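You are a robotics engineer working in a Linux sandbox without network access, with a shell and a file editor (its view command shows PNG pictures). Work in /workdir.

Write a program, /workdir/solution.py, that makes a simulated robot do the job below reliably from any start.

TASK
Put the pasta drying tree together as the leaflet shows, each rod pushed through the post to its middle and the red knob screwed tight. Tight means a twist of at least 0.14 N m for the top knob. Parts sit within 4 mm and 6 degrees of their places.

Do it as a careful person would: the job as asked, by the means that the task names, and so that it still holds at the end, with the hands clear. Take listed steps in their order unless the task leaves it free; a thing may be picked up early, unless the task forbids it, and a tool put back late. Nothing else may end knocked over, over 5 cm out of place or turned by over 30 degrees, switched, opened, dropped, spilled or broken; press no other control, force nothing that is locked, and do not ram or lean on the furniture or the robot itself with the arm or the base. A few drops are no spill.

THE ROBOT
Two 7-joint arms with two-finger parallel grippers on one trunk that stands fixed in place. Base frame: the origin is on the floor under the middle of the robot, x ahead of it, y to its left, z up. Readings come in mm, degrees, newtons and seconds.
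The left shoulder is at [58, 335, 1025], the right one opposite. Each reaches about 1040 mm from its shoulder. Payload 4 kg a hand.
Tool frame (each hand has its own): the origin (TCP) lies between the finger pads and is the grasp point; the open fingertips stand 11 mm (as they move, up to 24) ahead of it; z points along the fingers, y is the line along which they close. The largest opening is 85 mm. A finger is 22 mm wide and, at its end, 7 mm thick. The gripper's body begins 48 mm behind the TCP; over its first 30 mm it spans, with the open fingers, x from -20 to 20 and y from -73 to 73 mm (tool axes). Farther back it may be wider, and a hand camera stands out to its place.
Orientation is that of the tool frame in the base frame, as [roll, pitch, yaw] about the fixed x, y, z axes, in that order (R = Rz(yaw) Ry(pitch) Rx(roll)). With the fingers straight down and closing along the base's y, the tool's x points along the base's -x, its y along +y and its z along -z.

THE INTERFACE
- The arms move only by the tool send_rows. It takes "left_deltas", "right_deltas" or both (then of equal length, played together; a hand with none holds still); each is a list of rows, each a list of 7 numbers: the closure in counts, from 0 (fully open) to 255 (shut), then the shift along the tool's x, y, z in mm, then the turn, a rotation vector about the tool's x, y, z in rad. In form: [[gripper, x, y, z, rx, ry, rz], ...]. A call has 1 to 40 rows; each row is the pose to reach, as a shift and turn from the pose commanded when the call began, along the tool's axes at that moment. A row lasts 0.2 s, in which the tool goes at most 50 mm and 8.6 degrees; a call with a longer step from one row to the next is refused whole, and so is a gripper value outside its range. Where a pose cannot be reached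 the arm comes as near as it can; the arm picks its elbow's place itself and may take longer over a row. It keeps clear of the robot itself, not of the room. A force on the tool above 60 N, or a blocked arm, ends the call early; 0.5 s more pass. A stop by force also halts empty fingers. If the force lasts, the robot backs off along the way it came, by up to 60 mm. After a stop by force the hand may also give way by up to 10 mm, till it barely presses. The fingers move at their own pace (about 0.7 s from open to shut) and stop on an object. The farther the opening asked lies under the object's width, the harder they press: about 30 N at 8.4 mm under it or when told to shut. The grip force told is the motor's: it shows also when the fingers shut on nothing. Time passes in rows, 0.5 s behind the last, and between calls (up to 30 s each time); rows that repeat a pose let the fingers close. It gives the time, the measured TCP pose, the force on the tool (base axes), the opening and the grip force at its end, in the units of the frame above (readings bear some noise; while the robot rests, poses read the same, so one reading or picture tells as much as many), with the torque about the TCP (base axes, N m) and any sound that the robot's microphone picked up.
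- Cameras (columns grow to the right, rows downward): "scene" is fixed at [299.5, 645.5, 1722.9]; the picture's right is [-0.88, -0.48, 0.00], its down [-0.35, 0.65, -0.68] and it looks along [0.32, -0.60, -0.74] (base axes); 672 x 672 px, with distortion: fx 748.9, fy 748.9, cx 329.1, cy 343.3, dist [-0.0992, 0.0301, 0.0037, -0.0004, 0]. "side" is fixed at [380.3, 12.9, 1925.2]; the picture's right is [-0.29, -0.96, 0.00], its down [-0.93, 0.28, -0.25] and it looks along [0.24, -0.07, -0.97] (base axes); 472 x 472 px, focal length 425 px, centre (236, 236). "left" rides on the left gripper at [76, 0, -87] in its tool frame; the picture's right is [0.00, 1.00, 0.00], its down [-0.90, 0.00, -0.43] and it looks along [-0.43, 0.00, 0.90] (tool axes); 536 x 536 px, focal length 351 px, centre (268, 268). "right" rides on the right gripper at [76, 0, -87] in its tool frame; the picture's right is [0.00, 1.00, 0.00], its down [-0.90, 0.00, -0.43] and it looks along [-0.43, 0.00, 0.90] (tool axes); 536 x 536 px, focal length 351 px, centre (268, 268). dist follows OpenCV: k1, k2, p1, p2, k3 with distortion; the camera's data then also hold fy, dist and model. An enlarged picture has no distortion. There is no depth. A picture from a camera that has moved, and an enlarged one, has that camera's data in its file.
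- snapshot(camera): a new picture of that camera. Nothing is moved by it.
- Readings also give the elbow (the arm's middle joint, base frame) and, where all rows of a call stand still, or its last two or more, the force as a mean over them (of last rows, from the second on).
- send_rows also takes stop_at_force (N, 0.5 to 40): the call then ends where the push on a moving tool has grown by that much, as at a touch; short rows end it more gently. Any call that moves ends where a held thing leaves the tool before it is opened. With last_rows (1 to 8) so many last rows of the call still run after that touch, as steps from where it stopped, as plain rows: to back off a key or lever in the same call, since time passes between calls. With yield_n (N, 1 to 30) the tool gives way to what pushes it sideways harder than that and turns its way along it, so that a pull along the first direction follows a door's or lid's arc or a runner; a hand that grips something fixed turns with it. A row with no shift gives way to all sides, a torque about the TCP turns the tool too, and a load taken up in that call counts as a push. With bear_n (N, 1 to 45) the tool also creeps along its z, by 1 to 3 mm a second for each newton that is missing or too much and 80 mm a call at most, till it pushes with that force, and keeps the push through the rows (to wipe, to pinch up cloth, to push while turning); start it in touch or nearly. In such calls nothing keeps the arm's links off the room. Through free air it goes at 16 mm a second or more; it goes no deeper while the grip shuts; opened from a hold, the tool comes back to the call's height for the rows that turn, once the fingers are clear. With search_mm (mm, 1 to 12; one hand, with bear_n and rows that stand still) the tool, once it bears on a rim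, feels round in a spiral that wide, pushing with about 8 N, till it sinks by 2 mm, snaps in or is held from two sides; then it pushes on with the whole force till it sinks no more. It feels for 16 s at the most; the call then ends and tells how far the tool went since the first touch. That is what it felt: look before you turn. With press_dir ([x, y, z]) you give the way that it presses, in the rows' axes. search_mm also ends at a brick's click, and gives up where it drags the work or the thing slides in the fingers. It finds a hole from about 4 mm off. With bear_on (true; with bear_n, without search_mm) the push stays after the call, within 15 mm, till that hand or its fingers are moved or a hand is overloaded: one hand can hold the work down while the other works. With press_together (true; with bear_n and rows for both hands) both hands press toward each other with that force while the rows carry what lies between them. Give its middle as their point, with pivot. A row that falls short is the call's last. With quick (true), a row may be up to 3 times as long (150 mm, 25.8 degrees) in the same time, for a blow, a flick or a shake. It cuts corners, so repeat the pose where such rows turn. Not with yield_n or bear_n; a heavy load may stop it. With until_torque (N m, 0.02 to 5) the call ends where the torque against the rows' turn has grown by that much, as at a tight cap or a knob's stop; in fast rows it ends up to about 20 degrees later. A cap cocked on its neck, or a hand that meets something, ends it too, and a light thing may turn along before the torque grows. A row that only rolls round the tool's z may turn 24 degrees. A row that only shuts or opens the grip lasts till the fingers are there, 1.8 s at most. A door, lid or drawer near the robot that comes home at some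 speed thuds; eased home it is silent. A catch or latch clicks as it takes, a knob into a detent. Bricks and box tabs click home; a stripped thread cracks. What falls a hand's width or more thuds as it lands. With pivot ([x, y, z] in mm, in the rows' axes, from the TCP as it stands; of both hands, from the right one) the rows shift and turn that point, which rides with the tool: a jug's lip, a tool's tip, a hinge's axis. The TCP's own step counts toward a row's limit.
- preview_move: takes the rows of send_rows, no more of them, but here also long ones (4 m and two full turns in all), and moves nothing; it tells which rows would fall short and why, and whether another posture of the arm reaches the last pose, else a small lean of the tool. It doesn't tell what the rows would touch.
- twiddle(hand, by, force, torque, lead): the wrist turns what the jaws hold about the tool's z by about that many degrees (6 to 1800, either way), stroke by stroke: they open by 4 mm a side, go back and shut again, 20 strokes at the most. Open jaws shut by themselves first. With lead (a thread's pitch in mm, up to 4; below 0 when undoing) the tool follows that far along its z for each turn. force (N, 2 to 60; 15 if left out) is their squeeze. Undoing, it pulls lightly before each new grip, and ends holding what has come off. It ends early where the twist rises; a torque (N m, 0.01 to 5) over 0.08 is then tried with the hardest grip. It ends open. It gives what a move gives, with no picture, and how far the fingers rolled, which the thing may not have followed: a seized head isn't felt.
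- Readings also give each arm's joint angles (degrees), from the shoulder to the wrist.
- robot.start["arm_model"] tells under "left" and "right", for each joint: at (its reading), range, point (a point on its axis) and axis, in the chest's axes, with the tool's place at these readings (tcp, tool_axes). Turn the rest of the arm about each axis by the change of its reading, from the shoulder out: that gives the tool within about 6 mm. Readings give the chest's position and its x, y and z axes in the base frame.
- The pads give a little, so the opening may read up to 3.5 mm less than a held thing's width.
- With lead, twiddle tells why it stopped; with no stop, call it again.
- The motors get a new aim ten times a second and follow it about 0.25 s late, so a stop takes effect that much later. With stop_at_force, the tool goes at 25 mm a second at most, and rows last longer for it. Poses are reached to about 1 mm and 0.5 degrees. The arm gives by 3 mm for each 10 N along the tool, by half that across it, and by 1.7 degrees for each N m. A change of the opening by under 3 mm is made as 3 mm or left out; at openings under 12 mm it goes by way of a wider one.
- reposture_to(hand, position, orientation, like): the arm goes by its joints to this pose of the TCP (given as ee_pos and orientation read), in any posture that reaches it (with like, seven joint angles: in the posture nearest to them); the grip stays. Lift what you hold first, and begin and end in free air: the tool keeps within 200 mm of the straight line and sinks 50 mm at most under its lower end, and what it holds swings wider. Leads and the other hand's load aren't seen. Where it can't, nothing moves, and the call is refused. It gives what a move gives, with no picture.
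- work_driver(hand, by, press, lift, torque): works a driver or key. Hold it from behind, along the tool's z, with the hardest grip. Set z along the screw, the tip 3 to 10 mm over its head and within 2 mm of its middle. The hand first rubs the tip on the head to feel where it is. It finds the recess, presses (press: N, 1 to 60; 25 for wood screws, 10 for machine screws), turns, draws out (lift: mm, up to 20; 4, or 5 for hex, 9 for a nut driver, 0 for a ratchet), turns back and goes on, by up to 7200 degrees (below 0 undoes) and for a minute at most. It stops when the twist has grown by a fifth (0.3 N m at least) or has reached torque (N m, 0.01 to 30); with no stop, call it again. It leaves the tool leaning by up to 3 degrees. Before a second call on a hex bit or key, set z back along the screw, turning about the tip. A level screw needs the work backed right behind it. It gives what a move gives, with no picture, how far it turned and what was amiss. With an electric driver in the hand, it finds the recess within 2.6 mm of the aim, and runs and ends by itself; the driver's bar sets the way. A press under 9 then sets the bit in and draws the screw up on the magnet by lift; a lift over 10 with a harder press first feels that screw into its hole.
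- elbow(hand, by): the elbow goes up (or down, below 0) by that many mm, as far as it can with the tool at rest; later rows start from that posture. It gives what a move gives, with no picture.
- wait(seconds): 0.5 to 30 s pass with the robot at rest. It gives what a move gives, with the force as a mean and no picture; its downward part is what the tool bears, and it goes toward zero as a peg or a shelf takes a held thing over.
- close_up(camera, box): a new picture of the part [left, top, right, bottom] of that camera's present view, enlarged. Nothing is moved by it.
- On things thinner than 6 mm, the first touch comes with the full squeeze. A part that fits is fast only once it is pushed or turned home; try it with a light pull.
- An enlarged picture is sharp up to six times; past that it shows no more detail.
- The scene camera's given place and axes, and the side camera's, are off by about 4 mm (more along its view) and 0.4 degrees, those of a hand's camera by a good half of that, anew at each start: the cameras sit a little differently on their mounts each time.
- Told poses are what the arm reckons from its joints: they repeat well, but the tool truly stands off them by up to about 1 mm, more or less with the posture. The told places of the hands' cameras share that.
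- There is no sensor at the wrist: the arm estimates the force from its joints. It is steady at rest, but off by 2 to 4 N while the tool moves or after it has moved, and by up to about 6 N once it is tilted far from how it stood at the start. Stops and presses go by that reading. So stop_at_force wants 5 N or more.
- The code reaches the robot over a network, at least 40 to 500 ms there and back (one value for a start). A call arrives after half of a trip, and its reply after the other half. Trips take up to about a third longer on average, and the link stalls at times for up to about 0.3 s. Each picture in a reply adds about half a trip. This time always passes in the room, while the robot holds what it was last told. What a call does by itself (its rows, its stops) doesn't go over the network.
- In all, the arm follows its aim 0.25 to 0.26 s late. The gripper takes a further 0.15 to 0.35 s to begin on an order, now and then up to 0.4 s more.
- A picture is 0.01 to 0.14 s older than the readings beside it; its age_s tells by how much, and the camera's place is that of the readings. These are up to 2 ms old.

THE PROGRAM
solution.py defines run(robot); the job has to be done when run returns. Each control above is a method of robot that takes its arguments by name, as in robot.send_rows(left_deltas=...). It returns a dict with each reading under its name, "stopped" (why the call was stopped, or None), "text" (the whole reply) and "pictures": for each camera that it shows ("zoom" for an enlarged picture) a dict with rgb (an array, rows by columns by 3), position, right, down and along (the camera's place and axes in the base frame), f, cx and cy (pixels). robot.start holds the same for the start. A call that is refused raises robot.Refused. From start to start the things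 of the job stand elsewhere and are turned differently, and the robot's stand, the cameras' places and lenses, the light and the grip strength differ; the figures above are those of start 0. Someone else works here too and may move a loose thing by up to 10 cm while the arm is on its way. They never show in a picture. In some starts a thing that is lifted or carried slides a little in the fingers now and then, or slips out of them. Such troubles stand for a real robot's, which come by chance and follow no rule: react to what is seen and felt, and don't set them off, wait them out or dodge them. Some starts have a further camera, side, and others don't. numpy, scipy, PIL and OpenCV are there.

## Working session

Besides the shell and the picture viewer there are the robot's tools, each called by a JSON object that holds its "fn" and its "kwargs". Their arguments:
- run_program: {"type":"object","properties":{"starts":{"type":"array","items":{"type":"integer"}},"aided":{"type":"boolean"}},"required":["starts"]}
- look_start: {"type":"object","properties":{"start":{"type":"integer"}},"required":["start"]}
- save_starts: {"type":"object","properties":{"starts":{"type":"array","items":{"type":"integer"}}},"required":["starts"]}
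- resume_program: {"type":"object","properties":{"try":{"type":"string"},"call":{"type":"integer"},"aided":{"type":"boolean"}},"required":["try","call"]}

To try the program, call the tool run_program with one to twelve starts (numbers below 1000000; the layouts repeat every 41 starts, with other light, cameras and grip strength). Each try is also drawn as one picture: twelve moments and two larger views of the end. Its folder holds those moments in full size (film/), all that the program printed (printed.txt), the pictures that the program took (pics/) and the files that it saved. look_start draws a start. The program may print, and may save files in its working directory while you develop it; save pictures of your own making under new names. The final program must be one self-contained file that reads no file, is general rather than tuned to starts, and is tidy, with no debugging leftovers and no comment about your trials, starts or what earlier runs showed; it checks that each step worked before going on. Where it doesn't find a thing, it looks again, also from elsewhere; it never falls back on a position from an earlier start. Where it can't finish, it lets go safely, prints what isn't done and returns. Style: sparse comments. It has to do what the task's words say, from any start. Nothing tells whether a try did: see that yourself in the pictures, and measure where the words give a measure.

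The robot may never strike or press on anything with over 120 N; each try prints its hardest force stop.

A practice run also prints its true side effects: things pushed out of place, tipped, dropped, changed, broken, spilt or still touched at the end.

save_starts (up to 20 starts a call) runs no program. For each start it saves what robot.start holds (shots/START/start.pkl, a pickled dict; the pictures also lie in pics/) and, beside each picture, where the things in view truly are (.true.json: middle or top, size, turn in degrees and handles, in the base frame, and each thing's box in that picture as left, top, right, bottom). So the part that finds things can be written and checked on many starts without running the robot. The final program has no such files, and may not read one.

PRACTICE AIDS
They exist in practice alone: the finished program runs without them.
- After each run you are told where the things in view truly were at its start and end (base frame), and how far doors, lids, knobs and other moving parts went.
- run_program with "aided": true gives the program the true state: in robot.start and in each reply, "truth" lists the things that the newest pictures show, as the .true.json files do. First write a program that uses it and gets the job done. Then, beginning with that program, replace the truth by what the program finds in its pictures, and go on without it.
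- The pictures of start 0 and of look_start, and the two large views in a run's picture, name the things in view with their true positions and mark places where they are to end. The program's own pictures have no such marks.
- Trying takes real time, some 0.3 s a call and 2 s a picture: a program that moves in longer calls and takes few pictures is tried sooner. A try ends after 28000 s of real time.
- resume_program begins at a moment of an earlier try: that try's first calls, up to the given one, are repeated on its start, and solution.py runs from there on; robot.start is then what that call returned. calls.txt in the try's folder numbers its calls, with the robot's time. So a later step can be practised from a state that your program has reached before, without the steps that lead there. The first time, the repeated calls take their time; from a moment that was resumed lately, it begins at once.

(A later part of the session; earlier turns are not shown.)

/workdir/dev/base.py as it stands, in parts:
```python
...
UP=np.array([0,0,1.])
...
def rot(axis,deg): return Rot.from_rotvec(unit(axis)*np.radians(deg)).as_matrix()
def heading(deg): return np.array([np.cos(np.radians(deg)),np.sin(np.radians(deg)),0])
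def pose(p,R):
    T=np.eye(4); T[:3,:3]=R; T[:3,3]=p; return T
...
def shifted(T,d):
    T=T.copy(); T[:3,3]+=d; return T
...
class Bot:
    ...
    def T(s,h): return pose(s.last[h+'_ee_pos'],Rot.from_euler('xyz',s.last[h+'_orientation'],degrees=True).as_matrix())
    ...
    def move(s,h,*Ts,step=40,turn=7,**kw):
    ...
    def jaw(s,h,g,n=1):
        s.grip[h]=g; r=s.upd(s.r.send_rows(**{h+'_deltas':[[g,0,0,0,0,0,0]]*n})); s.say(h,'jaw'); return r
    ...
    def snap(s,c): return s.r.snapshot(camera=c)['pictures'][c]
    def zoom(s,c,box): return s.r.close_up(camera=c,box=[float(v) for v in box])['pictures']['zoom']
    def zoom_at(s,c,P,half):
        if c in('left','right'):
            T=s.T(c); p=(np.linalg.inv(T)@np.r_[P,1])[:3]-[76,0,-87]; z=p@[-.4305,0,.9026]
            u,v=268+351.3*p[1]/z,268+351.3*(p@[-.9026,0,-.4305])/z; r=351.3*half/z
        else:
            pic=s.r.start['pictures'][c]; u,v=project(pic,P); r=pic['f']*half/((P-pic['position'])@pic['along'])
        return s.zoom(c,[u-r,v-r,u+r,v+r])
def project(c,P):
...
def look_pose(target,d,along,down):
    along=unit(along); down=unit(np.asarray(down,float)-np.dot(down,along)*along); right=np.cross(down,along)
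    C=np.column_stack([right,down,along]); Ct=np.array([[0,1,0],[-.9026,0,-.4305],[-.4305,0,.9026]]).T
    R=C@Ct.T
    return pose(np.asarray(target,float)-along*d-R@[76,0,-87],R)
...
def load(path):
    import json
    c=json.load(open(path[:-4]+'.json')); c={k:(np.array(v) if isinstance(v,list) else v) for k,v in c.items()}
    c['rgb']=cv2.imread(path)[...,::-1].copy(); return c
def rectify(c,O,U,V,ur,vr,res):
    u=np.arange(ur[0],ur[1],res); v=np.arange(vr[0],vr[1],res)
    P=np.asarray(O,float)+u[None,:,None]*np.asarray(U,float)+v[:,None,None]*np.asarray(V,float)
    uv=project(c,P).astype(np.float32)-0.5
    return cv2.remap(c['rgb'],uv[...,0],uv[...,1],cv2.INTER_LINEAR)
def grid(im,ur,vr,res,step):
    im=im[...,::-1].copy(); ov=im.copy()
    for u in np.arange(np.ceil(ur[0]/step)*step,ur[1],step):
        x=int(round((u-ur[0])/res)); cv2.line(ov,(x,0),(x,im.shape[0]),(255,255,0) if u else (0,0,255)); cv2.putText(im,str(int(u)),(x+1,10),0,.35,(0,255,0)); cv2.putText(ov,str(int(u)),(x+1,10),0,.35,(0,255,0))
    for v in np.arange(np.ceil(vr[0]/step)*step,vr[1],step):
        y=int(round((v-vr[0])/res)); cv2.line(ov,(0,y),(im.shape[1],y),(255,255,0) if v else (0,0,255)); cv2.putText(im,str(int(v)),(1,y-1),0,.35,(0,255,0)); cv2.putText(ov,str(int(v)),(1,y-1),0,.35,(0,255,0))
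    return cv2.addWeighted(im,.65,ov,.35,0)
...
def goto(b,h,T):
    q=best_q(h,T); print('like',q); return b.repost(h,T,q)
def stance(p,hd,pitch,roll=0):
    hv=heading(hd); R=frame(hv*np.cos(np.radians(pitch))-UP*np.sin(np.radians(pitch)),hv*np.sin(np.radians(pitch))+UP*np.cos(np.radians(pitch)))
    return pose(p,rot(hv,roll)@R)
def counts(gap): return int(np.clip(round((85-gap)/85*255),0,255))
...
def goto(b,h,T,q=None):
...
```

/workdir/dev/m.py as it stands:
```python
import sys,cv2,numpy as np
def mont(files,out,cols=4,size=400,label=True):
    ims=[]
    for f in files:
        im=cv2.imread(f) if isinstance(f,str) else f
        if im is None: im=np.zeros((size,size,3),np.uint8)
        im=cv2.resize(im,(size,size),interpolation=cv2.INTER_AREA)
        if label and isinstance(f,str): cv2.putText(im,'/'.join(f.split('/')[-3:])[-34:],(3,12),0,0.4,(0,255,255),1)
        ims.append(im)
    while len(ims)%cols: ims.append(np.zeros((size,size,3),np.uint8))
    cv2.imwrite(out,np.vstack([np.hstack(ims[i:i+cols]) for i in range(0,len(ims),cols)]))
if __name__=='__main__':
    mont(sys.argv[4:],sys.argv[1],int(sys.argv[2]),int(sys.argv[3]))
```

View /workdir/pics/a.png

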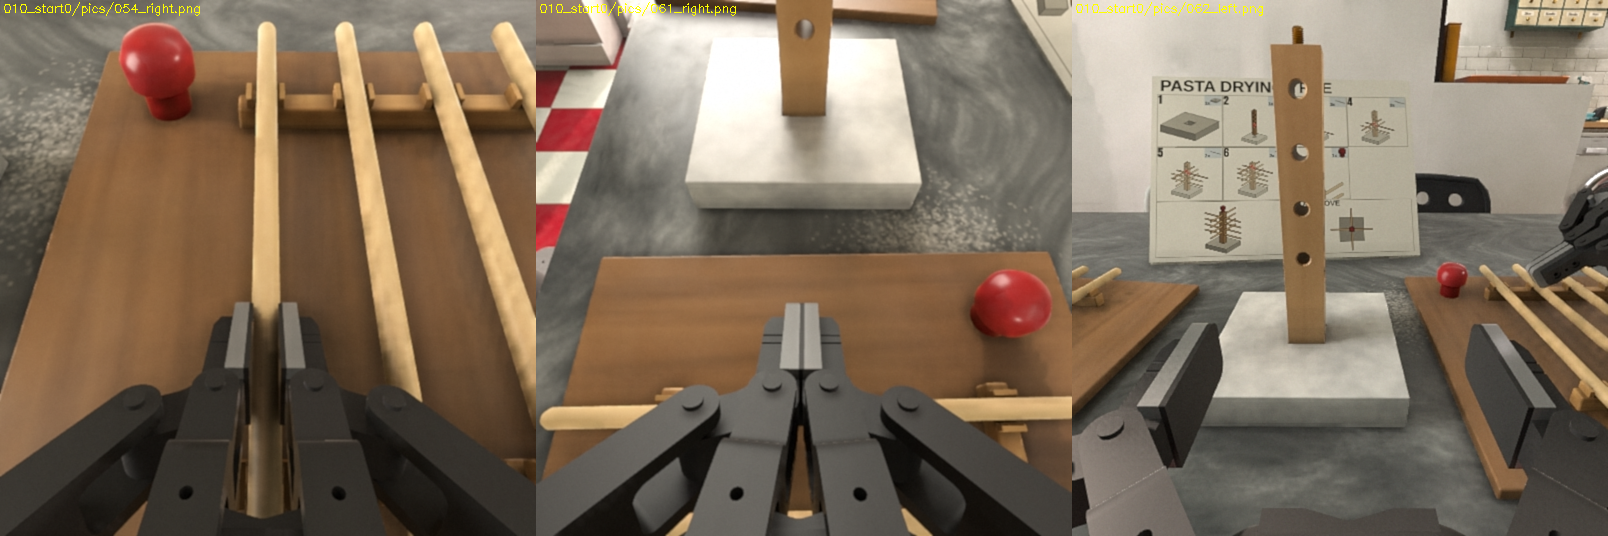

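```bash
cd /workdir; python3 - <<'E'
s=open('dev/base.py').read()
s=s.replace("        return s.zoom(c,[u-r,v-r,u+r,v+r])","        n=536 if c in('left','right') else pic['rgb'].shape[0]; r=min(r,n/2); u,v=np.clip([u,v],r,n-r)\n        return s.zoom(c,[u-r,v-r,u+r,v+r])")
open('dev/base.py','w').write(s)
E
cat > solution.py <<'E'
import sys,os; sys.path.insert(0,'/workdir/dev')
from base import *
def run(robot):
    b=Bot(robot,(0,255))
    G=b.T('right')
    for dz in (2,5,10,20,40,70):
        b.move('right',shifted(G,[0,0,dz]),step=5)
        b.zoom_at('left',G[:3,3]+[20,0,dz],110)
        print([ (t['centre'],t['tilt']) for t in b.r.snapshot(camera='scene')['truth'] if t['name']=='drying rod' and abs(t['centre'][1]+290)<10])
E
```

```text
(no output)
```

{"fn": "resume_program", "kwargs": {"try": "010_start0", "call": 41, "aided": true}}

```text
start 0: the program ran to its end; ended at 76 s after 18 calls; force stops 0; side effects: pasta rod is still touched; picture: runs/011_start0/film.png
truly, at the start (base frame, mm): marble foot middle [676.0, -66.0, 755.0], turned 89.0 degrees; drilled post middle [670.0, 135.0, 766.0], turned -97.0 degrees; drying rod middle [696.0, 336.0, 769.0], turned -97.0 degrees; drying rod middle [690.0, 292.0, 769.0], turned -97.0 degrees; drying rod middle [684.0, 247.0, 769.0], turned -97.0 degrees; drying rod middle [678.0, 202.0, 769.0], turned -97.0 degrees; drying rod middle [691.0, -425.0, 769.0], turned -90.0 degrees; drying rod middle [690.0, -380.0, 769.0], turned -90.0 degrees; drying rod middle [690.0, -335.0, 769.0], turned -90.0 degrees; drying rod middle [690.0, -290.0, 769.0], turned -90.0 degrees; top knob middle [788.0, -235.0, 770.0], turned 163.0 degrees; rod board middle [690.0, -320.0, 755.0], turned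 -90.0 degrees
truly, at the end (base frame, mm): marble foot middle [676.0, -66.0, 755.0], turned 89.0 degrees; drilled post middle [676.0, -67.0, 877.0], turned -91.0 degrees; drying rod middle [696.0, 336.0, 769.0], turned -97.0 degrees; drying rod middle [690.0, 292.0, 769.0], turned -97.0 degrees; drying rod middle [684.0, 247.0, 769.0], turned -97.0 degrees; drying rod middle [678.0, 202.0, 769.0], turned -97.0 degrees; drying rod middle [691.0, -425.0, 769.0], turned -90.0 degrees; drying rod middle [690.0, -380.0, 769.0], turned -90.0 degrees; drying rod middle [690.0, -335.0, 769.0], turned -90.0 degrees; drying rod middle [689.0, -291.0, 839.0], turned -90.0 degrees; top knob middle [788.0, -235.0, 770.0], turned 163.0 degrees; rod board middle [690.0, -320.0, 755.0], turned -90.0 degrees; post board middle [682.0, 232.0, 755.0], turned -97.0 degrees
move r t=69.3 p=[637.8,-289.7,777.3] err=[-0.1,0.2,0.1,0.0,0.0,0.0] F=[-1.4,0.0,-0.9] M=[-0.34,-0.29,-0.29] gap=9.9 gf=29.9 q=[-20,61,-37,126,-22,-60,38] 
[([690.0, -290.0, 771.0], 90)]
move r t=70.3 p=[637.9,-289.8,780.8] err=[0.0,0.1,0.6,0.0,0.0,0.0] F=[-1.3,-0.2,-0.5] M=[-0.27,-0.27,-0.24] gap=9.9 gf=29.8 q=[-20,60,-37,126,-23,-59,38] 
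[([690.0, -290.0, 774.0], 90)]
move r t=71.3 p=[637.5,-289.8,785.2] err=[-0.4,0.1,0.0,0.0,0.0,-0.1] F=[-0.9,-0.4,-0.2] M=[-0.11,0.04,-0.23] gap=9.9 gf=30.2 q=[-20,60,-37,126,-23,-59,38] 
[([690.0, -290.0, 779.0], 90)]
move r t=72.5 p=[636.9,-290.2,795.3] err=[-1.0,-0.3,0.1,0.0,0.0,0.0] F=[-0.8,-0.7,1.8] M=[-0.21,0.15,-0.28] gap=9.9 gf=29.7 q=[-20,58,-38,127,-24,-57,38] 
[([689.0, -290.0, 789.0], 90)]
move r t=74.0 p=[637.1,-289.8,815.6] err=[-0.8,0.1,0.4,0.0,0.0,0.0] F=[-2.0,0.9,-1.2] M=[-0.28,-0.35,-0.27] gap=9.9 gf=29.5 q=[-21,55,-39,127,-27,-55,39] 
[([689.0, -290.0, 809.0], 90)]
move r t=76.0 p=[637.0,-290.0,845.4] err=[-0.9,-0.1,0.2,0.0,-0.1,-0.0] F=[-0.7,-0.2,1.2] M=[-0.13,-0.07,-0.34] gap=9.9 gf=29.8 q=[-21,49,-40,127,-30,-50,40] 
[([689.0, -290.0, 839.0], 90)]
```

```bash
cd /workdir; tail -3 runs/011_start0/calls.txt; cat > solution.py <<'E'
import sys,os; sys.path.insert(0,'/workdir/dev')
from base import *
def run(robot):
    b=Bot(robot,(0,255))
    C=np.array([676,-66.5,746]); th=89; hv=heading(th)
    R0=np.array([690.3,-290,769]); G=stance(R0-[45,0,0],0,38); G=shifted(G,-10*G[:3,2])
    H=np.linalg.inv(shifted(G,[.3,.1,0]))@pose(R0,np.eye(3))
    def at(d,dz=0,dy=0): return pose(C+[0,0,90+dz]-d*hv+dy*heading(th+90),rot(UP,th))@np.linalg.inv(H)
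    b.move('right',at(190),step=30,turn=6)
    b.move('right',at(162),step=10)
    b.snap('right'); b.snap('left'); b.zoom_at('left',C+[0,0,90]-20*hv,40); b.zoom_at('right',C+[0,0,90]-20*hv,30)
    for d in (157,153,148,140,130,120,100,60,30,0):
        r=b.move('right',at(d),step=2,stop_at_force=6)
        if r['stopped']: break
    b.snap('right'); b.snap('left')
    b.jaw('right',counts(30))
    b.move('right',shifted(b.cmd['right'],[0,0,40]),shifted(b.cmd['right'],[0,0,40]-150*hv))
    b.snap('right'); b.snap('left')
E
```

```text
57 76.0 s send_rows
58 76.1 s close_up
59 76.2 s snapshot
```

{"fn": "resume_program", "kwargs": {"try": "011_start0", "call": 59, "aided": true}}

```text
start 0: the program ran to its end; ended at 89 s after 15 calls; force stops 0; side effects: none; picture: runs/012_start0/film.png
truly, at the start (base frame, mm): marble foot middle [676.0, -66.0, 755.0], turned 89.0 degrees; drilled post middle [670.0, 135.0, 766.0], turned -97.0 degrees; drying rod middle [696.0, 336.0, 769.0], turned -97.0 degrees; drying rod middle [690.0, 292.0, 769.0], turned -97.0 degrees; drying rod middle [684.0, 247.0, 769.0], turned -97.0 degrees; drying rod middle [678.0, 202.0, 769.0], turned -97.0 degrees; drying rod middle [691.0, -425.0, 769.0], turned -90.0 degrees; drying rod middle [690.0, -380.0, 769.0], turned -90.0 degrees; drying rod middle [690.0, -335.0, 769.0], turned -90.0 degrees; drying rod middle [690.0, -290.0, 769.0], turned -90.0 degrees; top knob middle [788.0, -235.0, 770.0], turned 163.0 degrees; rod board middle [690.0, -320.0, 755.0], turned -90.0 degrees
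truly, at the end (base frame, mm): marble foot middle [676.0, -66.0, 755.0], turned 89.0 degrees; drilled post middle [676.0, -66.0, 877.0], turned -91.0 degrees; drying rod middle [696.0, 336.0, 769.0], turned -97.0 degrees; drying rod middle [690.0, 292.0, 769.0], turned -97.0 degrees; drying rod middle [684.0, 247.0, 769.0], turned -97.0 degrees; drying rod middle [678.0, 202.0, 769.0], turned -97.0 degrees; drying rod middle [691.0, -425.0, 769.0], turned -90.0 degrees; drying rod middle [690.0, -380.0, 769.0], turned -90.0 degrees; drying rod middle [690.0, -335.0, 769.0], turned -90.0 degrees; drying rod middle [669.0, -230.0, 777.0], turned 0.0 degrees; top knob middle [788.0, -235.0, 770.0], turned 163.0 degrees; rod board middle [690.0, -320.0, 755.0], turned -90.0 degrees; post board middle [682.0, 232.0, 755.0], turned -97.0 degrees
move r t=79.9 p=[672.5,-309.0,841.8] err=[0.8,0.0,-0.4,0.1,-0.2,0.1] F=[-0.9,-0.6,0.5] M=[-0.05,0.08,-0.03] gap=9.9 gf=29.7 q=[-42,84,-74,56,22,74,90] 
move r t=81.1 p=[672.8,-281.2,842.7] err=[0.6,-0.2,0.5,-0.0,-0.2,-0.0] F=[-0.1,-1.5,0.4] M=[0.07,0.14,-0.35] gap=9.9 gf=29.9 q=[-41,83,-73,59,22,70,88] 
move r t=82.6 p=[672.6,-275.5,841.8] err=[0.4,0.5,-0.4,0.1,-0.2,-0.0] F=[-0.2,-1.1,0.4] M=[0.12,0.14,-0.32] gap=9.9 gf=29.7 q=[-41,83,-73,59,22,70,88] 
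move r t=83.8 p=[672.9,-272.8,842.3] err=[0.6,-0.8,0.1,0.2,-0.2,-0.0] F=[0.1,-2.5,0.9] M=[0.23,0.36,-0.23] gap=9.9 gf=29.7 q=[-40,83,-73,59,22,70,88] 
move r t=85.2 p=[673.4,-272.7,842.3] err=[1.0,-5.7,0.1,0.1,-0.2,-0.0] F=[-1.0,-2.9,0.3] M=[0.18,0.26,-0.3] gap=9.9 gf=30.2 q=[-40,83,-73,59,22,70,88] stopped in row 3 (right hand): the force on the tool changed by as much as was asked; the commanded pose now lies on the row's line,as far along as the tool got
     ["stopped in row 3 (right hand): the force on the tool changed by as much as was asked; the commanded pose now lies on the row's line, as far along as the tool got"]
jaw r t=86.6 p=[672.9,-272.3,842.5] err= F=[-0.3,-1.6,1.0] M=[0.12,0.32,-0.26] gap=30.4 gf=0.1 q=[-40,83,-73,60,22,69,88] 
move r t=88.9 p=[670.3,-421.2,882.3] err=[-0.5,1.5,0.0,0.0,0.1,0.1] F=[-1.0,-0.9,1.1] M=[0.13,0.03,-0.21] gap=30.4 gf=0.1 q=[-44,82,-72,38,19,93,98]
```

```bash
cd /workdir; python3 dev/m.py pics/a.png 3 536 $(ls runs/012_start0/pics/*.png | grep -v 000_ | tail -8| head -6)
```

```text
(no output)
```

View /workdir/pics/a.png

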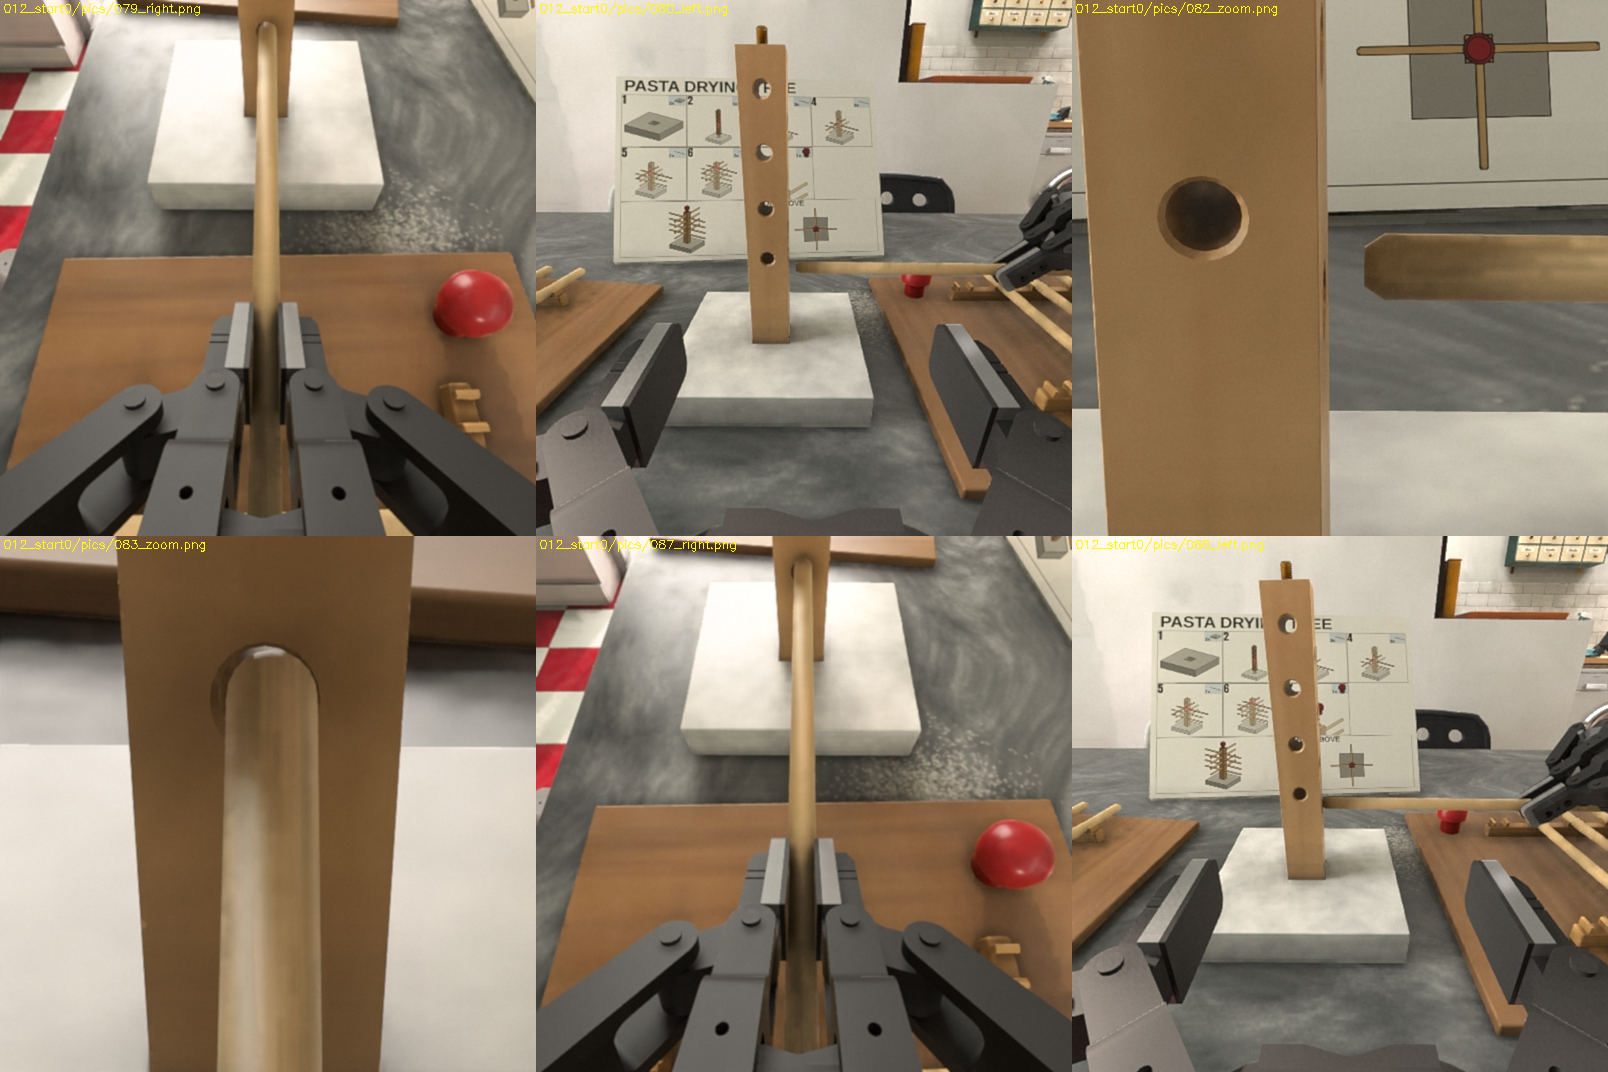

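```bash
cd /workdir; cat > dev/t3.py <<'E'
import sys; sys.path.insert(0,'dev')
from base import *
C=np.array([676,-66.5,746]); hv=heading(89); fv=heading(-1)
c=load('runs/012_start0/pics/082_zoom.png'); ur=(-45,20); vr=(-120,-75)
a=grid(cv2.convertScaleAbs(rectify(c,C-16*fv,hv,-UP,ur,vr,.125),alpha=1.4),ur,vr,.125,5)
b=grid(cv2.convertScaleAbs(rectify(c,C,hv,-UP,ur,vr,.125),alpha=1.4),ur,vr,.125,5)
c=load('runs/012_start0/pics/083_zoom.png'); ur=(-22.5,22.5); vr=(-110,-65)
d=grid(cv2.convertScaleAbs(rectify(c,C-16*hv,fv,-UP,ur,vr,.125),alpha=1.6),ur,vr,.125,5)
cv2.imwrite('pics/a.png',np.hstack([a,b,d]))
E
python3 dev/t3.py; tail -16 runs/012_start0/calls.txt | tr '\n' ';'
```

```text
59 76.2 s snapshot;60 79.9 s send_rows;61 81.1 s send_rows;62 81.2 s snapshot;63 81.3 s snapshot;64 81.3 s close_up;65 81.4 s close_up;66 82.6 s send_rows;67 83.8 s send_rows;68 85.2 s send_rows;69 85.3 s snapshot;70 85.4 s snapshot;71 86.6 s send_rows;72 88.9 s send_rows;73 89.0 s snapshot;74 89.1 s snapshot;
```

View /workdir/pics/a.png

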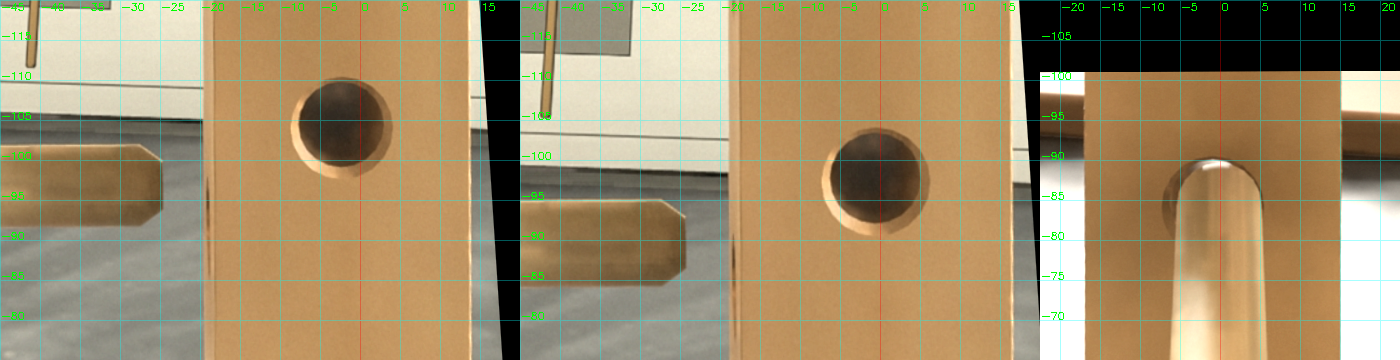

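```bash
cd /workdir; cat > solution.py <<'E'
import sys,os; sys.path.insert(0,'/workdir/dev')
from base import *
def run(robot):
    b=Bot(robot,(0,255))
    C=np.array([676,-66.5,746]); th=89; hv=heading(th)
    T0=shifted(b.T('right'),[-.8,0,-5.5])
    def at(d): return shifted(T0,(162-d)*hv)
    b.move('right',at(162)); b.zoom_at('left',C+[0,0,90]-20*hv,40)
    for d in (157,153,150,147,143,135,125,115,100,60,30,0):
        r=b.move('right',at(d),step=1 if d>120 else 3,stop_at_force=12)
        if r['stopped']: break
        if d in (135,60): b.snap('left')
    b.snap('right'); b.snap('left')
    if r['stopped']: return
    b.jaw('right',counts(30))
    b.move('right',shifted(b.cmd['right'],[0,0,40]),shifted(b.cmd['right'],[0,0,40]-150*hv))
    b.snap('right'); b.snap('left')
E
```

```text
(no output)
```

{"fn": "resume_program", "kwargs": {"try": "012_start0", "call": 61, "aided": true}}

```text
start 0: the program ran to its end; ended at 109 s after 22 calls; force stops 0; side effects: none; picture: runs/013_start0/film.png
truly, at the start (base frame, mm): marble foot middle [676.0, -66.0, 755.0], turned 89.0 degrees; drilled post middle [670.0, 135.0, 766.0], turned -97.0 degrees; drying rod middle [696.0, 336.0, 769.0], turned -97.0 degrees; drying rod middle [690.0, 292.0, 769.0], turned -97.0 degrees; drying rod middle [684.0, 247.0, 769.0], turned -97.0 degrees; drying rod middle [678.0, 202.0, 769.0], turned -97.0 degrees; drying rod middle [691.0, -425.0, 769.0], turned -90.0 degrees; drying rod middle [690.0, -380.0, 769.0], turned -90.0 degrees; drying rod middle [690.0, -335.0, 769.0], turned -90.0 degrees; drying rod middle [690.0, -290.0, 769.0], turned -90.0 degrees; top knob middle [788.0, -235.0, 770.0], turned 163.0 degrees; rod board middle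 [690.0, -320.0, 755.0], turned -90.0 degrees
truly, at the end (base frame, mm): marble foot middle [676.0, -66.0, 755.0], turned 89.0 degrees; drilled post middle [676.0, -66.0, 877.0], turned -91.0 degrees; drying rod middle [696.0, 336.0, 769.0], turned -97.0 degrees; drying rod middle [690.0, 292.0, 769.0], turned -97.0 degrees; drying rod middle [684.0, 247.0, 769.0], turned -97.0 degrees; drying rod middle [678.0, 202.0, 769.0], turned -97.0 degrees; drying rod middle [691.0, -425.0, 769.0], turned -90.0 degrees; drying rod middle [690.0, -380.0, 769.0], turned -90.0 degrees; drying rod middle [690.0, -335.0, 769.0], turned -90.0 degrees; drying rod middle [675.0, -67.0, 830.0], turned -1.0 degrees; top knob middle [788.0, -235.0, 770.0], turned 163.0 degrees; rod board middle [690.0, -320.0, 755.0], turned -90.0 degrees; post board middle [682.0, 232.0, 755.0], turned -97.0 degrees; leaflet middle [1008.0, -14.0, 873.0], turned -86.0 degrees
move r t=81.8 p=[671.5,-280.5,836.4] err=[-0.3,0.8,-0.8,0.1,-0.0,-0.1] F=[-0.5,-2.1,-0.5] M=[0.16,0.06,-0.04] gap=9.9 gf=29.7 q=[-41,83,-73,59,22,70,89] 
move r t=83.7 p=[671.8,-275.7,836.7] err=[-0.1,0.6,-0.5,0.1,0.1,0.1] F=[-0.6,-2.3,-0.2] M=[0.2,0.33,-0.15] gap=9.9 gf=30.1 q=[-41,83,-73,59,22,70,88] 
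move r t=85.1 p=[672.0,-272.0,836.5] err=[0.0,0.3,-0.7,0.1,-0.0,-0.1] F=[-0.3,-2.3,0.7] M=[0.06,0.16,-0.23] gap=9.9 gf=29.2 q=[-40,83,-73,60,22,69,88] 
move r t=86.3 p=[671.9,-269.6,837.3] err=[-0.1,-0.3,0.1,0.1,-0.0,-0.1] F=[-0.2,-0.9,2.0] M=[-0.07,0.16,-0.11] gap=9.9 gf=30.2 q=[-40,83,-73,60,22,69,88] 
move r t=87.7 p=[672.7,-265.8,837.1] err=[0.6,0.5,-0.1,0.1,-0.0,0.0] F=[-1.6,-1.3,1.4] M=[0.08,0.1,-0.36] gap=9.9 gf=29.7 q=[-40,83,-73,60,22,68,88] 
move r t=89.0 p=[671.8,-262.2,837.0] err=[-0.3,0.1,-0.2,0.1,0.1,-0.0] F=[-1.2,-1.5,1.7] M=[0.1,0.03,-0.26] gap=9.9 gf=29.5 q=[-40,83,-73,61,22,68,87] 
move r t=91.2 p=[672.2,-253.9,836.5] err=[-0.1,0.4,-0.7,0.1,-0.0,-0.1] F=[-0.8,-0.9,0.9] M=[-0.07,0.22,-0.19] gap=9.9 gf=29.9 q=[-39,83,-73,61,22,67,87] 
move r t=93.8 p=[672.6,-243.6,837.5] err=[0.2,0.7,0.3,0.1,-0.0,0.0] F=[-1.5,-1.1,-0.1] M=[0.02,0.05,-0.43] gap=9.9 gf=29.8 q=[-39,83,-72,62,22,66,86] 
move r t=95.2 p=[672.6,-233.5,836.9] err=[-0.0,0.8,-0.3,0.1,-0.0,-0.1] F=[-1.7,-2.1,0.9] M=[-0.03,0.01,-0.35] gap=9.9 gf=29.5 q=[-38,82,-72,63,22,64,86] 
move r t=97.0 p=[673.2,-219.2,837.0] err=[0.3,0.1,-0.2,0.1,-0.0,-0.1] F=[-0.4,-2.0,1.5] M=[0.16,0.09,-0.21] gap=9.9 gf=30.4 q=[-37,82,-72,64,21,63,85] 
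move r t=100.3 p=[673.4,-178.6,836.7] err=[-0.2,0.7,-0.5,0.1,-0.0,-0.1] F=[-0.4,-0.8,1.3] M=[-0.15,0.36,-0.09] gap=9.9 gf=29.9 q=[-34,82,-72,66,21,59,82] 
move r t=103.0 p=[674.6,-149.0,837.0] err=[0.5,0.3,-0.2,0.1,-0.0,0.0] F=[-0.3,-0.8,0.6] M=[0.03,0.24,-0.14] gap=9.9 gf=29.7 q=[-32,81,-71,66,21,56,81] 
move r t=105.8 p=[674.3,-119.4,837.2] err=[-0.3,-0.1,0.0,0.1,-0.0,0.0] F=[-1.2,-0.2,0.9] M=[-0.26,0.28,-0.11] gap=9.9 gf=29.9 q=[-29,81,-71,67,22,54,78] 
jaw r t=107.3 p=[674.4,-119.6,837.3] err= F=[-1.5,-0.2,1.1] M=[-0.25,0.28,-0.08] gap=30.4 gf=0.0 q=[-29,81,-71,67,22,54,78] 
move r t=108.9 p=[672.1,-269.1,877.0] err=[0.1,0.2,-0.2,0.3,-0.0,-0.0] F=[-0.9,0.3,1.4] M=[-0.11,0.2,-0.04] gap=30.4 gf=0.1 q=[-40,80,-74,60,20,71,86]
```

```bash
cd /workdir; tail -3 runs/013_start0/calls.txt; cat > solution.py <<'E'
import sys,os; sys.path.insert(0,'/workdir/dev')
from base import *
def run(robot):
    b=Bot(robot,(0,counts(60)))
    C=np.array([675.6,-66.3,746]); K=np.array([788,-235,774.])
    def hold(P,hd): T=stance(P,hd,62); return shifted(T,-8*T[:3,2])
    b.move('right',shifted(b.cmd['right'],[0,-50,60]))
    G=hold(K,8)
    goto(b,'right',shifted(G,[-30,0,100])); b.snap('right')
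    b.move('right',shifted(G,[0,0,40]),G,step=15); b.snap('right'); b.jaw('right',255); b.snap('right'); b.zoom_at('right',K,30)
    b.move('right',shifted(G,[0,0,50]),step=10)
    b.move('right',shifted(G,[-120,0,290]),hold(C+[0,0,262+24+20],65),step=25)
    goto(b,'left',look_pose(C+[0,0,260],260,heading(-45)-.3*UP,-UP))
    b.move('right',hold(C+[0,0,262+24+5],65),step=5)
    b.snap('left'); b.zoom_at('left',C+[0,0,270],40); b.snap('right')
    for dz in (1,-1,-3,-5,-7):
        r=b.move('right',hold(C+[0,0,262+24+dz],65),step=.5,stop_at_force=6)
        if r['stopped']: break
    b.zoom_at('left',C+[0,0,270],40)
E
```

```text
81 108.9 s send_rows
82 108.9 s snapshot
83 109.0 s snapshot
```

{"fn": "resume_program", "kwargs": {"try": "013_start0", "call": 81, "aided": true}}

```text
start 0: the program ran to its end; ended at 143 s after 23 calls; force stops 0; side effects: pasta knob is still touched; picture: runs/014_start0/film.png
truly, at the start (base frame, mm): marble foot middle [676.0, -66.0, 755.0], turned 89.0 degrees; drilled post middle [670.0, 135.0, 766.0], turned -97.0 degrees; drying rod middle [696.0, 336.0, 769.0], turned -97.0 degrees; drying rod middle [690.0, 292.0, 769.0], turned -97.0 degrees; drying rod middle [684.0, 247.0, 769.0], turned -97.0 degrees; drying rod middle [678.0, 202.0, 769.0], turned -97.0 degrees; drying rod middle [691.0, -425.0, 769.0], turned -90.0 degrees; drying rod middle [690.0, -380.0, 769.0], turned -90.0 degrees; drying rod middle [690.0, -335.0, 769.0], turned -90.0 degrees; drying rod middle [690.0, -290.0, 769.0], turned -90.0 degrees; top knob middle [788.0, -235.0, 770.0], turned 163.0 degrees; rod board middle [690.0, -320.0, 755.0], turned -90.0 degrees
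truly, at the end (base frame, mm): marble foot middle [708.0, -69.0, 755.0], turned 107.0 degrees; drilled post middle [708.0, -69.0, 877.0], turned -73.0 degrees; drying rod middle [696.0, 336.0, 769.0], turned -97.0 degrees; drying rod middle [690.0, 292.0, 769.0], turned -97.0 degrees; drying rod middle [684.0, 247.0, 769.0], turned -97.0 degrees; drying rod middle [678.0, 202.0, 769.0], turned -97.0 degrees; drying rod middle [691.0, -425.0, 769.0], turned -90.0 degrees; drying rod middle [690.0, -380.0, 769.0], turned -90.0 degrees; drying rod middle [690.0, -335.0, 769.0], turned -90.0 degrees; drying rod middle [708.0, -70.0, 831.0], turned 15.0 degrees; top knob middle [675.0, -68.0, 1019.0], turned -139.0 degrees; post board middle [682.0, 232.0, 755.0], turned -97.0 degrees; rod board middle [690.0, -320.0, 755.0], turned -90.0 degrees; leaflet middle [1008.0, -14.0, 873.0], turned -86.0 degrees
move r t=110.3 p=[671.6,-318.9,937.1] err=[0.0,0.3,0.1,-0.1,0.0,-0.1] F=[-0.5,-0.8,0.5] M=[0.1,0.15,-0.13] gap=60.3 gf=0.1 q=[-42,76,-76,52,18,81,86] 
like [ 7.89 44.1   0.   79.19 -0.11 28.71  0.19] lowest 819.051089297399
repost r t=113.2 p=[694.8,-205.8,823.7] err=[-2.3,0.6,-0.6,-0.0,0.2,0.5] F=[-6.6,-2.4,0.9] M=[0.17,-0.03,0.14] gap=61.2 gf=2.7 q=[-17,61,-37,65,9,55,44] 
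repost r t=116.2 p=[754.5,-235.6,881.4] err=[0.2,-0.1,0.3,-0.1,0.1,0.2] F=[-0.2,0.5,-1.2] M=[-0.22,0.01,-0.27] gap=60.3 gf=0.0 q=[7,44,-2,79,2,29,-1] 
move r t=118.4 p=[785.7,-235.9,783.6] err=[1.4,-0.4,2.5,0.1,0.2,-0.0] F=[-0.8,-1.6,2.5] M=[-0.15,-0.08,-0.13] gap=60.8 gf=0.3 q=[6,56,-2,75,2,22,0] 
jaw r t=119.7 p=[785.3,-233.2,783.5] err= F=[-1.6,1.2,2.5] M=[-0.14,-0.25,-0.12] gap=35.1 gf=30.2 q=[6,56,-2,75,2,22,0] 
move r t=121.4 p=[784.0,-235.9,830.9] err=[-0.3,-0.4,-0.2,0.1,0.1,0.0] F=[-0.2,-0.8,-0.3] M=[-0.19,0.06,-0.1] gap=35.1 gf=30.1 q=[6,52,-2,74,2,27,0] 
move r t=126.1 p=[674.2,-69.7,1058.9] err=[0.2,0.0,-0.2,-0.3,0.1,-0.2] F=[-0.5,-1.5,0.0] M=[0.17,0.04,-0.07] gap=35.1 gf=30.1 q=[3,39,-22,57,-6,67,48] 
like [  19.1    52.06    6.25  133.48   29.62 -105.9    -1.65] lowest 892.7895015413437
repost l t=129.9 p=[624.3,-8.4,912.5] err=[-0.1,0.1,-0.3,-0.1,-0.1,-0.1] F=[0.8,-1.3,0.3] M=[0.36,0.11,0.03] gap=85.3 gf=0.0 q=[60,63,23,120,-29,-80,0] 
repost l t=133.7 p=[568.8,40.9,1019.5] err=[0.3,0.1,0.6,0.1,-0.1,0.0] F=[1.8,-0.3,-0.4] M=[0.46,-0.13,-0.28] gap=85.3 gf=0.1 q=[17,52,5,134,31,-105,0] 
move r t=134.8 p=[674.2,-69.8,1044.0] err=[0.2,-0.1,-0.1,-0.1,0.2,-0.3] F=[-1.1,-1.2,-0.9] M=[0.04,-0.1,-0.15] gap=35.1 gf=29.7 q=[3,39,-22,59,-7,64,49] 
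move r t=137.3 p=[674.3,-69.6,1039.9] err=[0.3,0.1,-0.2,-0.1,0.2,-0.3] F=[-1.0,-2.1,0.2] M=[-0.04,0.08,-0.03] gap=35.1 gf=29.6 q=[3,40,-22,60,-7,63,49] 
move r t=138.7 p=[674.3,-69.7,1037.6] err=[0.3,0.0,-0.5,-0.1,0.2,-0.3] F=[-1.1,-2.1,-0.2] M=[0.14,0.13,-0.11] gap=35.1 gf=28.9 q=[3,40,-22,60,-7,63,49] 
move r t=140.0 p=[674.4,-69.7,1036.7] err=[0.4,0.0,0.6,-0.1,0.2,-0.3] F=[-0.9,-2.0,-0.1] M=[0.11,0.12,-0.14] gap=35.1 gf=30.0 q=[3,40,-22,60,-7,63,49] 
move r t=141.4 p=[674.1,-69.8,1034.0] err=[0.1,-0.1,-0.1,-0.1,0.2,-0.3] F=[-0.9,-2.5,0.3] M=[0.15,0.15,-0.23] gap=35.1 gf=29.5 q=[3,40,-22,61,-7,62,49] 
move r t=142.9 p=[674.1,-69.9,1032.0] err=[0.1,-0.2,-0.1,-0.1,0.2,-0.3] F=[-0.7,-2.0,0.8] M=[0.14,0.11,-0.37] gap=35.1 gf=29.7 q=[2,40,-22,61,-7,62,49]
```

```bash
cd /workdir; cat > solution.py <<'E'
import sys,os; sys.path.insert(0,'/workdir/dev')
from base import *
def run(robot):
    b=Bot(robot,(0,counts(52)))
    C=np.array([675.6,-66.3,746]); K=np.array([788,-235,774.])
    def hold(P,hd): T=stance(P,hd,62); return shifted(T,-8*T[:3,2])
    b.move('right',shifted(b.cmd['right'],[0,-50,100]))
    G=hold(K,8)
    b.move('right',shifted(G,[-30,-50,150]),shifted(G,[0,0,40]))
    b.snap('right')
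    b.move('right',G,step=15); b.snap('right'); b.jaw('right',255); b.snap('right'); b.zoom_at('right',K,30)
    b.move('right',shifted(G,[0,0,50]),step=10)
    b.move('right',shifted(G,[-120,0,290]),hold(C+[0,0,262+24+20],65),step=25)
    b.move('left',shifted(b.cmd['left'],[-30,100,130]))
    goto(b,'left',look_pose(C+[0,0,260],290,heading(-35)-.45*UP,-UP))
    b.move('right',hold(C+[0,0,262+24+5],65),step=5)
    b.snap('left'); b.zoom_at('left',C+[0,0,270],40); b.snap('right')
    for dz in (1,-1,-3,-5,-7):
        r=b.move('right',hold(C+[0,0,262+24+dz],65),step=.5,stop_at_force=6)
        if r['stopped']: break
    b.zoom_at('left',C+[0,0,270],40)
E
```

```text
(no output)
```

{"fn": "resume_program", "kwargs": {"try": "013_start0", "call": 81, "aided": true}}

```text
start 0: the program ran to its end; ended at 141 s after 23 calls; force stops 0; side effects: pasta knob is still touched; picture: runs/015_start0/film.png
truly, at the start (base frame, mm): marble foot middle [676.0, -66.0, 755.0], turned 89.0 degrees; drilled post middle [670.0, 135.0, 766.0], turned -97.0 degrees; drying rod middle [696.0, 336.0, 769.0], turned -97.0 degrees; drying rod middle [690.0, 292.0, 769.0], turned -97.0 degrees; drying rod middle [684.0, 247.0, 769.0], turned -97.0 degrees; drying rod middle [678.0, 202.0, 769.0], turned -97.0 degrees; drying rod middle [691.0, -425.0, 769.0], turned -90.0 degrees; drying rod middle [690.0, -380.0, 769.0], turned -90.0 degrees; drying rod middle [690.0, -335.0, 769.0], turned -90.0 degrees; drying rod middle [690.0, -290.0, 769.0], turned -90.0 degrees; top knob middle [788.0, -235.0, 770.0], turned 163.0 degrees; rod board middle [690.0, -320.0, 755.0], turned -90.0 degrees
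truly, at the end (base frame, mm): marble foot middle [676.0, -66.0, 755.0], turned 89.0 degrees; drilled post middle [676.0, -66.0, 877.0], turned -91.0 degrees; drying rod middle [696.0, 336.0, 769.0], turned -97.0 degrees; drying rod middle [690.0, 292.0, 769.0], turned -97.0 degrees; drying rod middle [684.0, 247.0, 769.0], turned -97.0 degrees; drying rod middle [678.0, 202.0, 769.0], turned -97.0 degrees; drying rod middle [691.0, -425.0, 769.0], turned -90.0 degrees; drying rod middle [690.0, -380.0, 769.0], turned -90.0 degrees; drying rod middle [690.0, -335.0, 769.0], turned -90.0 degrees; drying rod middle [675.0, -67.0, 831.0], turned -1.0 degrees; top knob middle [677.0, -66.0, 1024.0], turned -139.0 degrees; rod board middle [690.0, -320.0, 755.0], turned -90.0 degrees; leaflet middle [1008.0, -14.0, 873.0], turned -86.0 degrees; post board middle [682.0, 232.0, 755.0], turned -97.0 degrees
move r t=110.2 p=[672.5,-318.6,977.4] err=[0.9,0.6,0.4,-0.2,0.0,-0.1] F=[-0.4,-0.1,0.4] M=[0.12,0.2,-0.03] gap=52.4 gf=0.1 q=[-41,73,-76,49,16,85,85] 
move r t=114.1 p=[784.6,-235.0,820.6] err=[0.3,0.5,-0.5,-0.3,-0.0,-0.1] F=[-0.6,-0.9,-1.1] M=[-0.21,-0.05,-0.25] gap=52.4 gf=0.1 q=[-1,54,-16,74,27,27,-19] 
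move r t=115.5 p=[784.6,-235.2,779.8] err=[0.3,0.3,-1.3,-0.3,-0.0,-0.1] F=[0.2,-1.2,0.0] M=[-0.19,0.07,-0.1] gap=52.4 gf=0.2 q=[0,57,-14,75,28,23,-20] 
jaw r t=117.2 p=[784.8,-235.4,780.9] err= F=[0.7,-0.9,-0.4] M=[-0.23,0.14,-0.25] gap=35.1 gf=29.9 q=[0,57,-14,75,28,23,-20] 
move r t=119.0 p=[784.4,-235.3,831.2] err=[0.1,0.2,0.1,-0.3,-0.0,-0.1] F=[-0.8,0.2,-1.5] M=[-0.22,-0.13,-0.19] gap=35.1 gf=29.9 q=[-1,53,-16,73,26,29,-18] 
move r t=123.6 p=[674.9,-68.5,1058.2] err=[0.9,1.2,-0.9,-0.0,0.2,-0.1] F=[-0.2,-1.1,-0.1] M=[0.13,0.0,-0.16] gap=35.1 gf=29.3 q=[-6,45,-48,56,15,67,36] 
move l t=125.5 p=[459.4,6.0,1015.3] err=[-1.3,-0.8,0.2,0.0,0.2,-0.2] F=[2.5,-2.5,1.4] M=[0.61,0.18,0.19] gap=85.3 gf=0.0 q=[93,47,26,130,-74,-72,0] 
like [ 46.29  39.85  23.75 143.82   6.81 -94.31 -14.71] lowest 1019.6648675334395
repost l t=128.4 p=[534.9,15.7,1051.8] err=[0.2,-0.1,-0.1,-0.2,0.0,-0.1] F=[-0.2,-0.6,0.3] M=[0.4,0.16,0.03] gap=85.3 gf=0.0 q=[69,43,24,138,-33,-84,-7] 
repost l t=131.2 p=[531.9,34.5,1051.2] err=[0.3,-0.0,0.2,0.3,-0.1,0.3] F=[1.7,-1.5,1.8] M=[0.61,0.29,-0.04] gap=85.3 gf=0.2 q=[45,39,23,145,7,-94,-13] 
move r t=132.4 p=[675.2,-69.0,1042.6] err=[1.2,0.7,-1.5,0.0,0.3,-0.3] F=[-1.3,-1.5,-0.9] M=[0.08,-0.09,-0.14] gap=35.1 gf=30.1 q=[-7,45,-47,59,15,65,37] 
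move r t=135.0 p=[675.2,-68.7,1038.6] err=[1.2,1.0,-1.5,0.0,0.3,-0.3] F=[-1.8,-1.1,-1.0] M=[0.06,-0.15,-0.2] gap=35.1 gf=30.0 q=[-7,45,-47,59,15,64,37] 
move r t=136.3 p=[675.2,-68.9,1037.5] err=[1.2,0.8,-0.6,0.0,0.3,-0.3] F=[-1.3,-0.5,-0.9] M=[0.0,-0.16,-0.18] gap=35.1 gf=29.9 q=[-7,45,-47,59,15,64,37] 
move r t=137.7 p=[675.4,-69.2,1034.9] err=[1.4,0.5,-1.2,-0.0,0.2,-0.2] F=[-1.0,-0.9,-1.3] M=[-0.12,0.0,-0.31] gap=35.1 gf=30.1 q=[-7,45,-47,60,15,63,37] 
move r t=139.1 p=[675.1,-69.3,1034.9] err=[1.1,0.4,0.8,0.0,0.1,-0.3] F=[-1.4,-0.2,1.6] M=[-0.22,-0.02,-0.17] gap=35.1 gf=29.2 q=[-7,45,-47,60,15,63,37] 
move r t=140.4 p=[675.2,-68.9,1034.8] err=[1.2,0.8,2.7,0.0,0.1,-0.3] F=[-1.9,-0.6,4.2] M=[-0.21,-0.01,-0.17] gap=35.1 gf=29.7 q=[-7,45,-47,60,15,63,37]
```

```bash
cd /workdir; tail -3 runs/015_start0/calls.txt; cat > solution.py <<'E'
import sys,os; sys.path.insert(0,'/workdir/dev')
from base import *
def run(robot):
    b=Bot(robot,(0,255))
    T=b.T('right'); P=T[:3,3]+8*T[:3,2]; C=np.array([675.6,-66.3,746])
    def at(a,dz=0):
        R=rot(UP,a); return pose(P+R@(T[:3,3]-P)+[0,0,dz],R@T[:3,:3])
    def kn():
        r=b.r.snapshot(camera='scene'); print([(t['name'][:4],t['centre'],t['yaw'],t['tilt']) for t in r['truth'] if t['name'] in('top knob','marble foot')])
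    for i in range(10):
        dz=-i*.3
        b.move('right',*[at(a,dz-.3*a/-90) for a in np.linspace(0,-90,14)[1:]],turn=8)
        b.jaw('right',counts(48))
        b.move('right',*[at(a,dz-.3) for a in np.linspace(-90,0,14)[1:]],turn=8)
        kn()
        if i in (0,4,9): b.zoom_at('left',C+[0,0,270],40)
        b.jaw('right',255)
E
```

```text
102 139.1 s send_rows
103 140.4 s send_rows
104 140.5 s close_up
```

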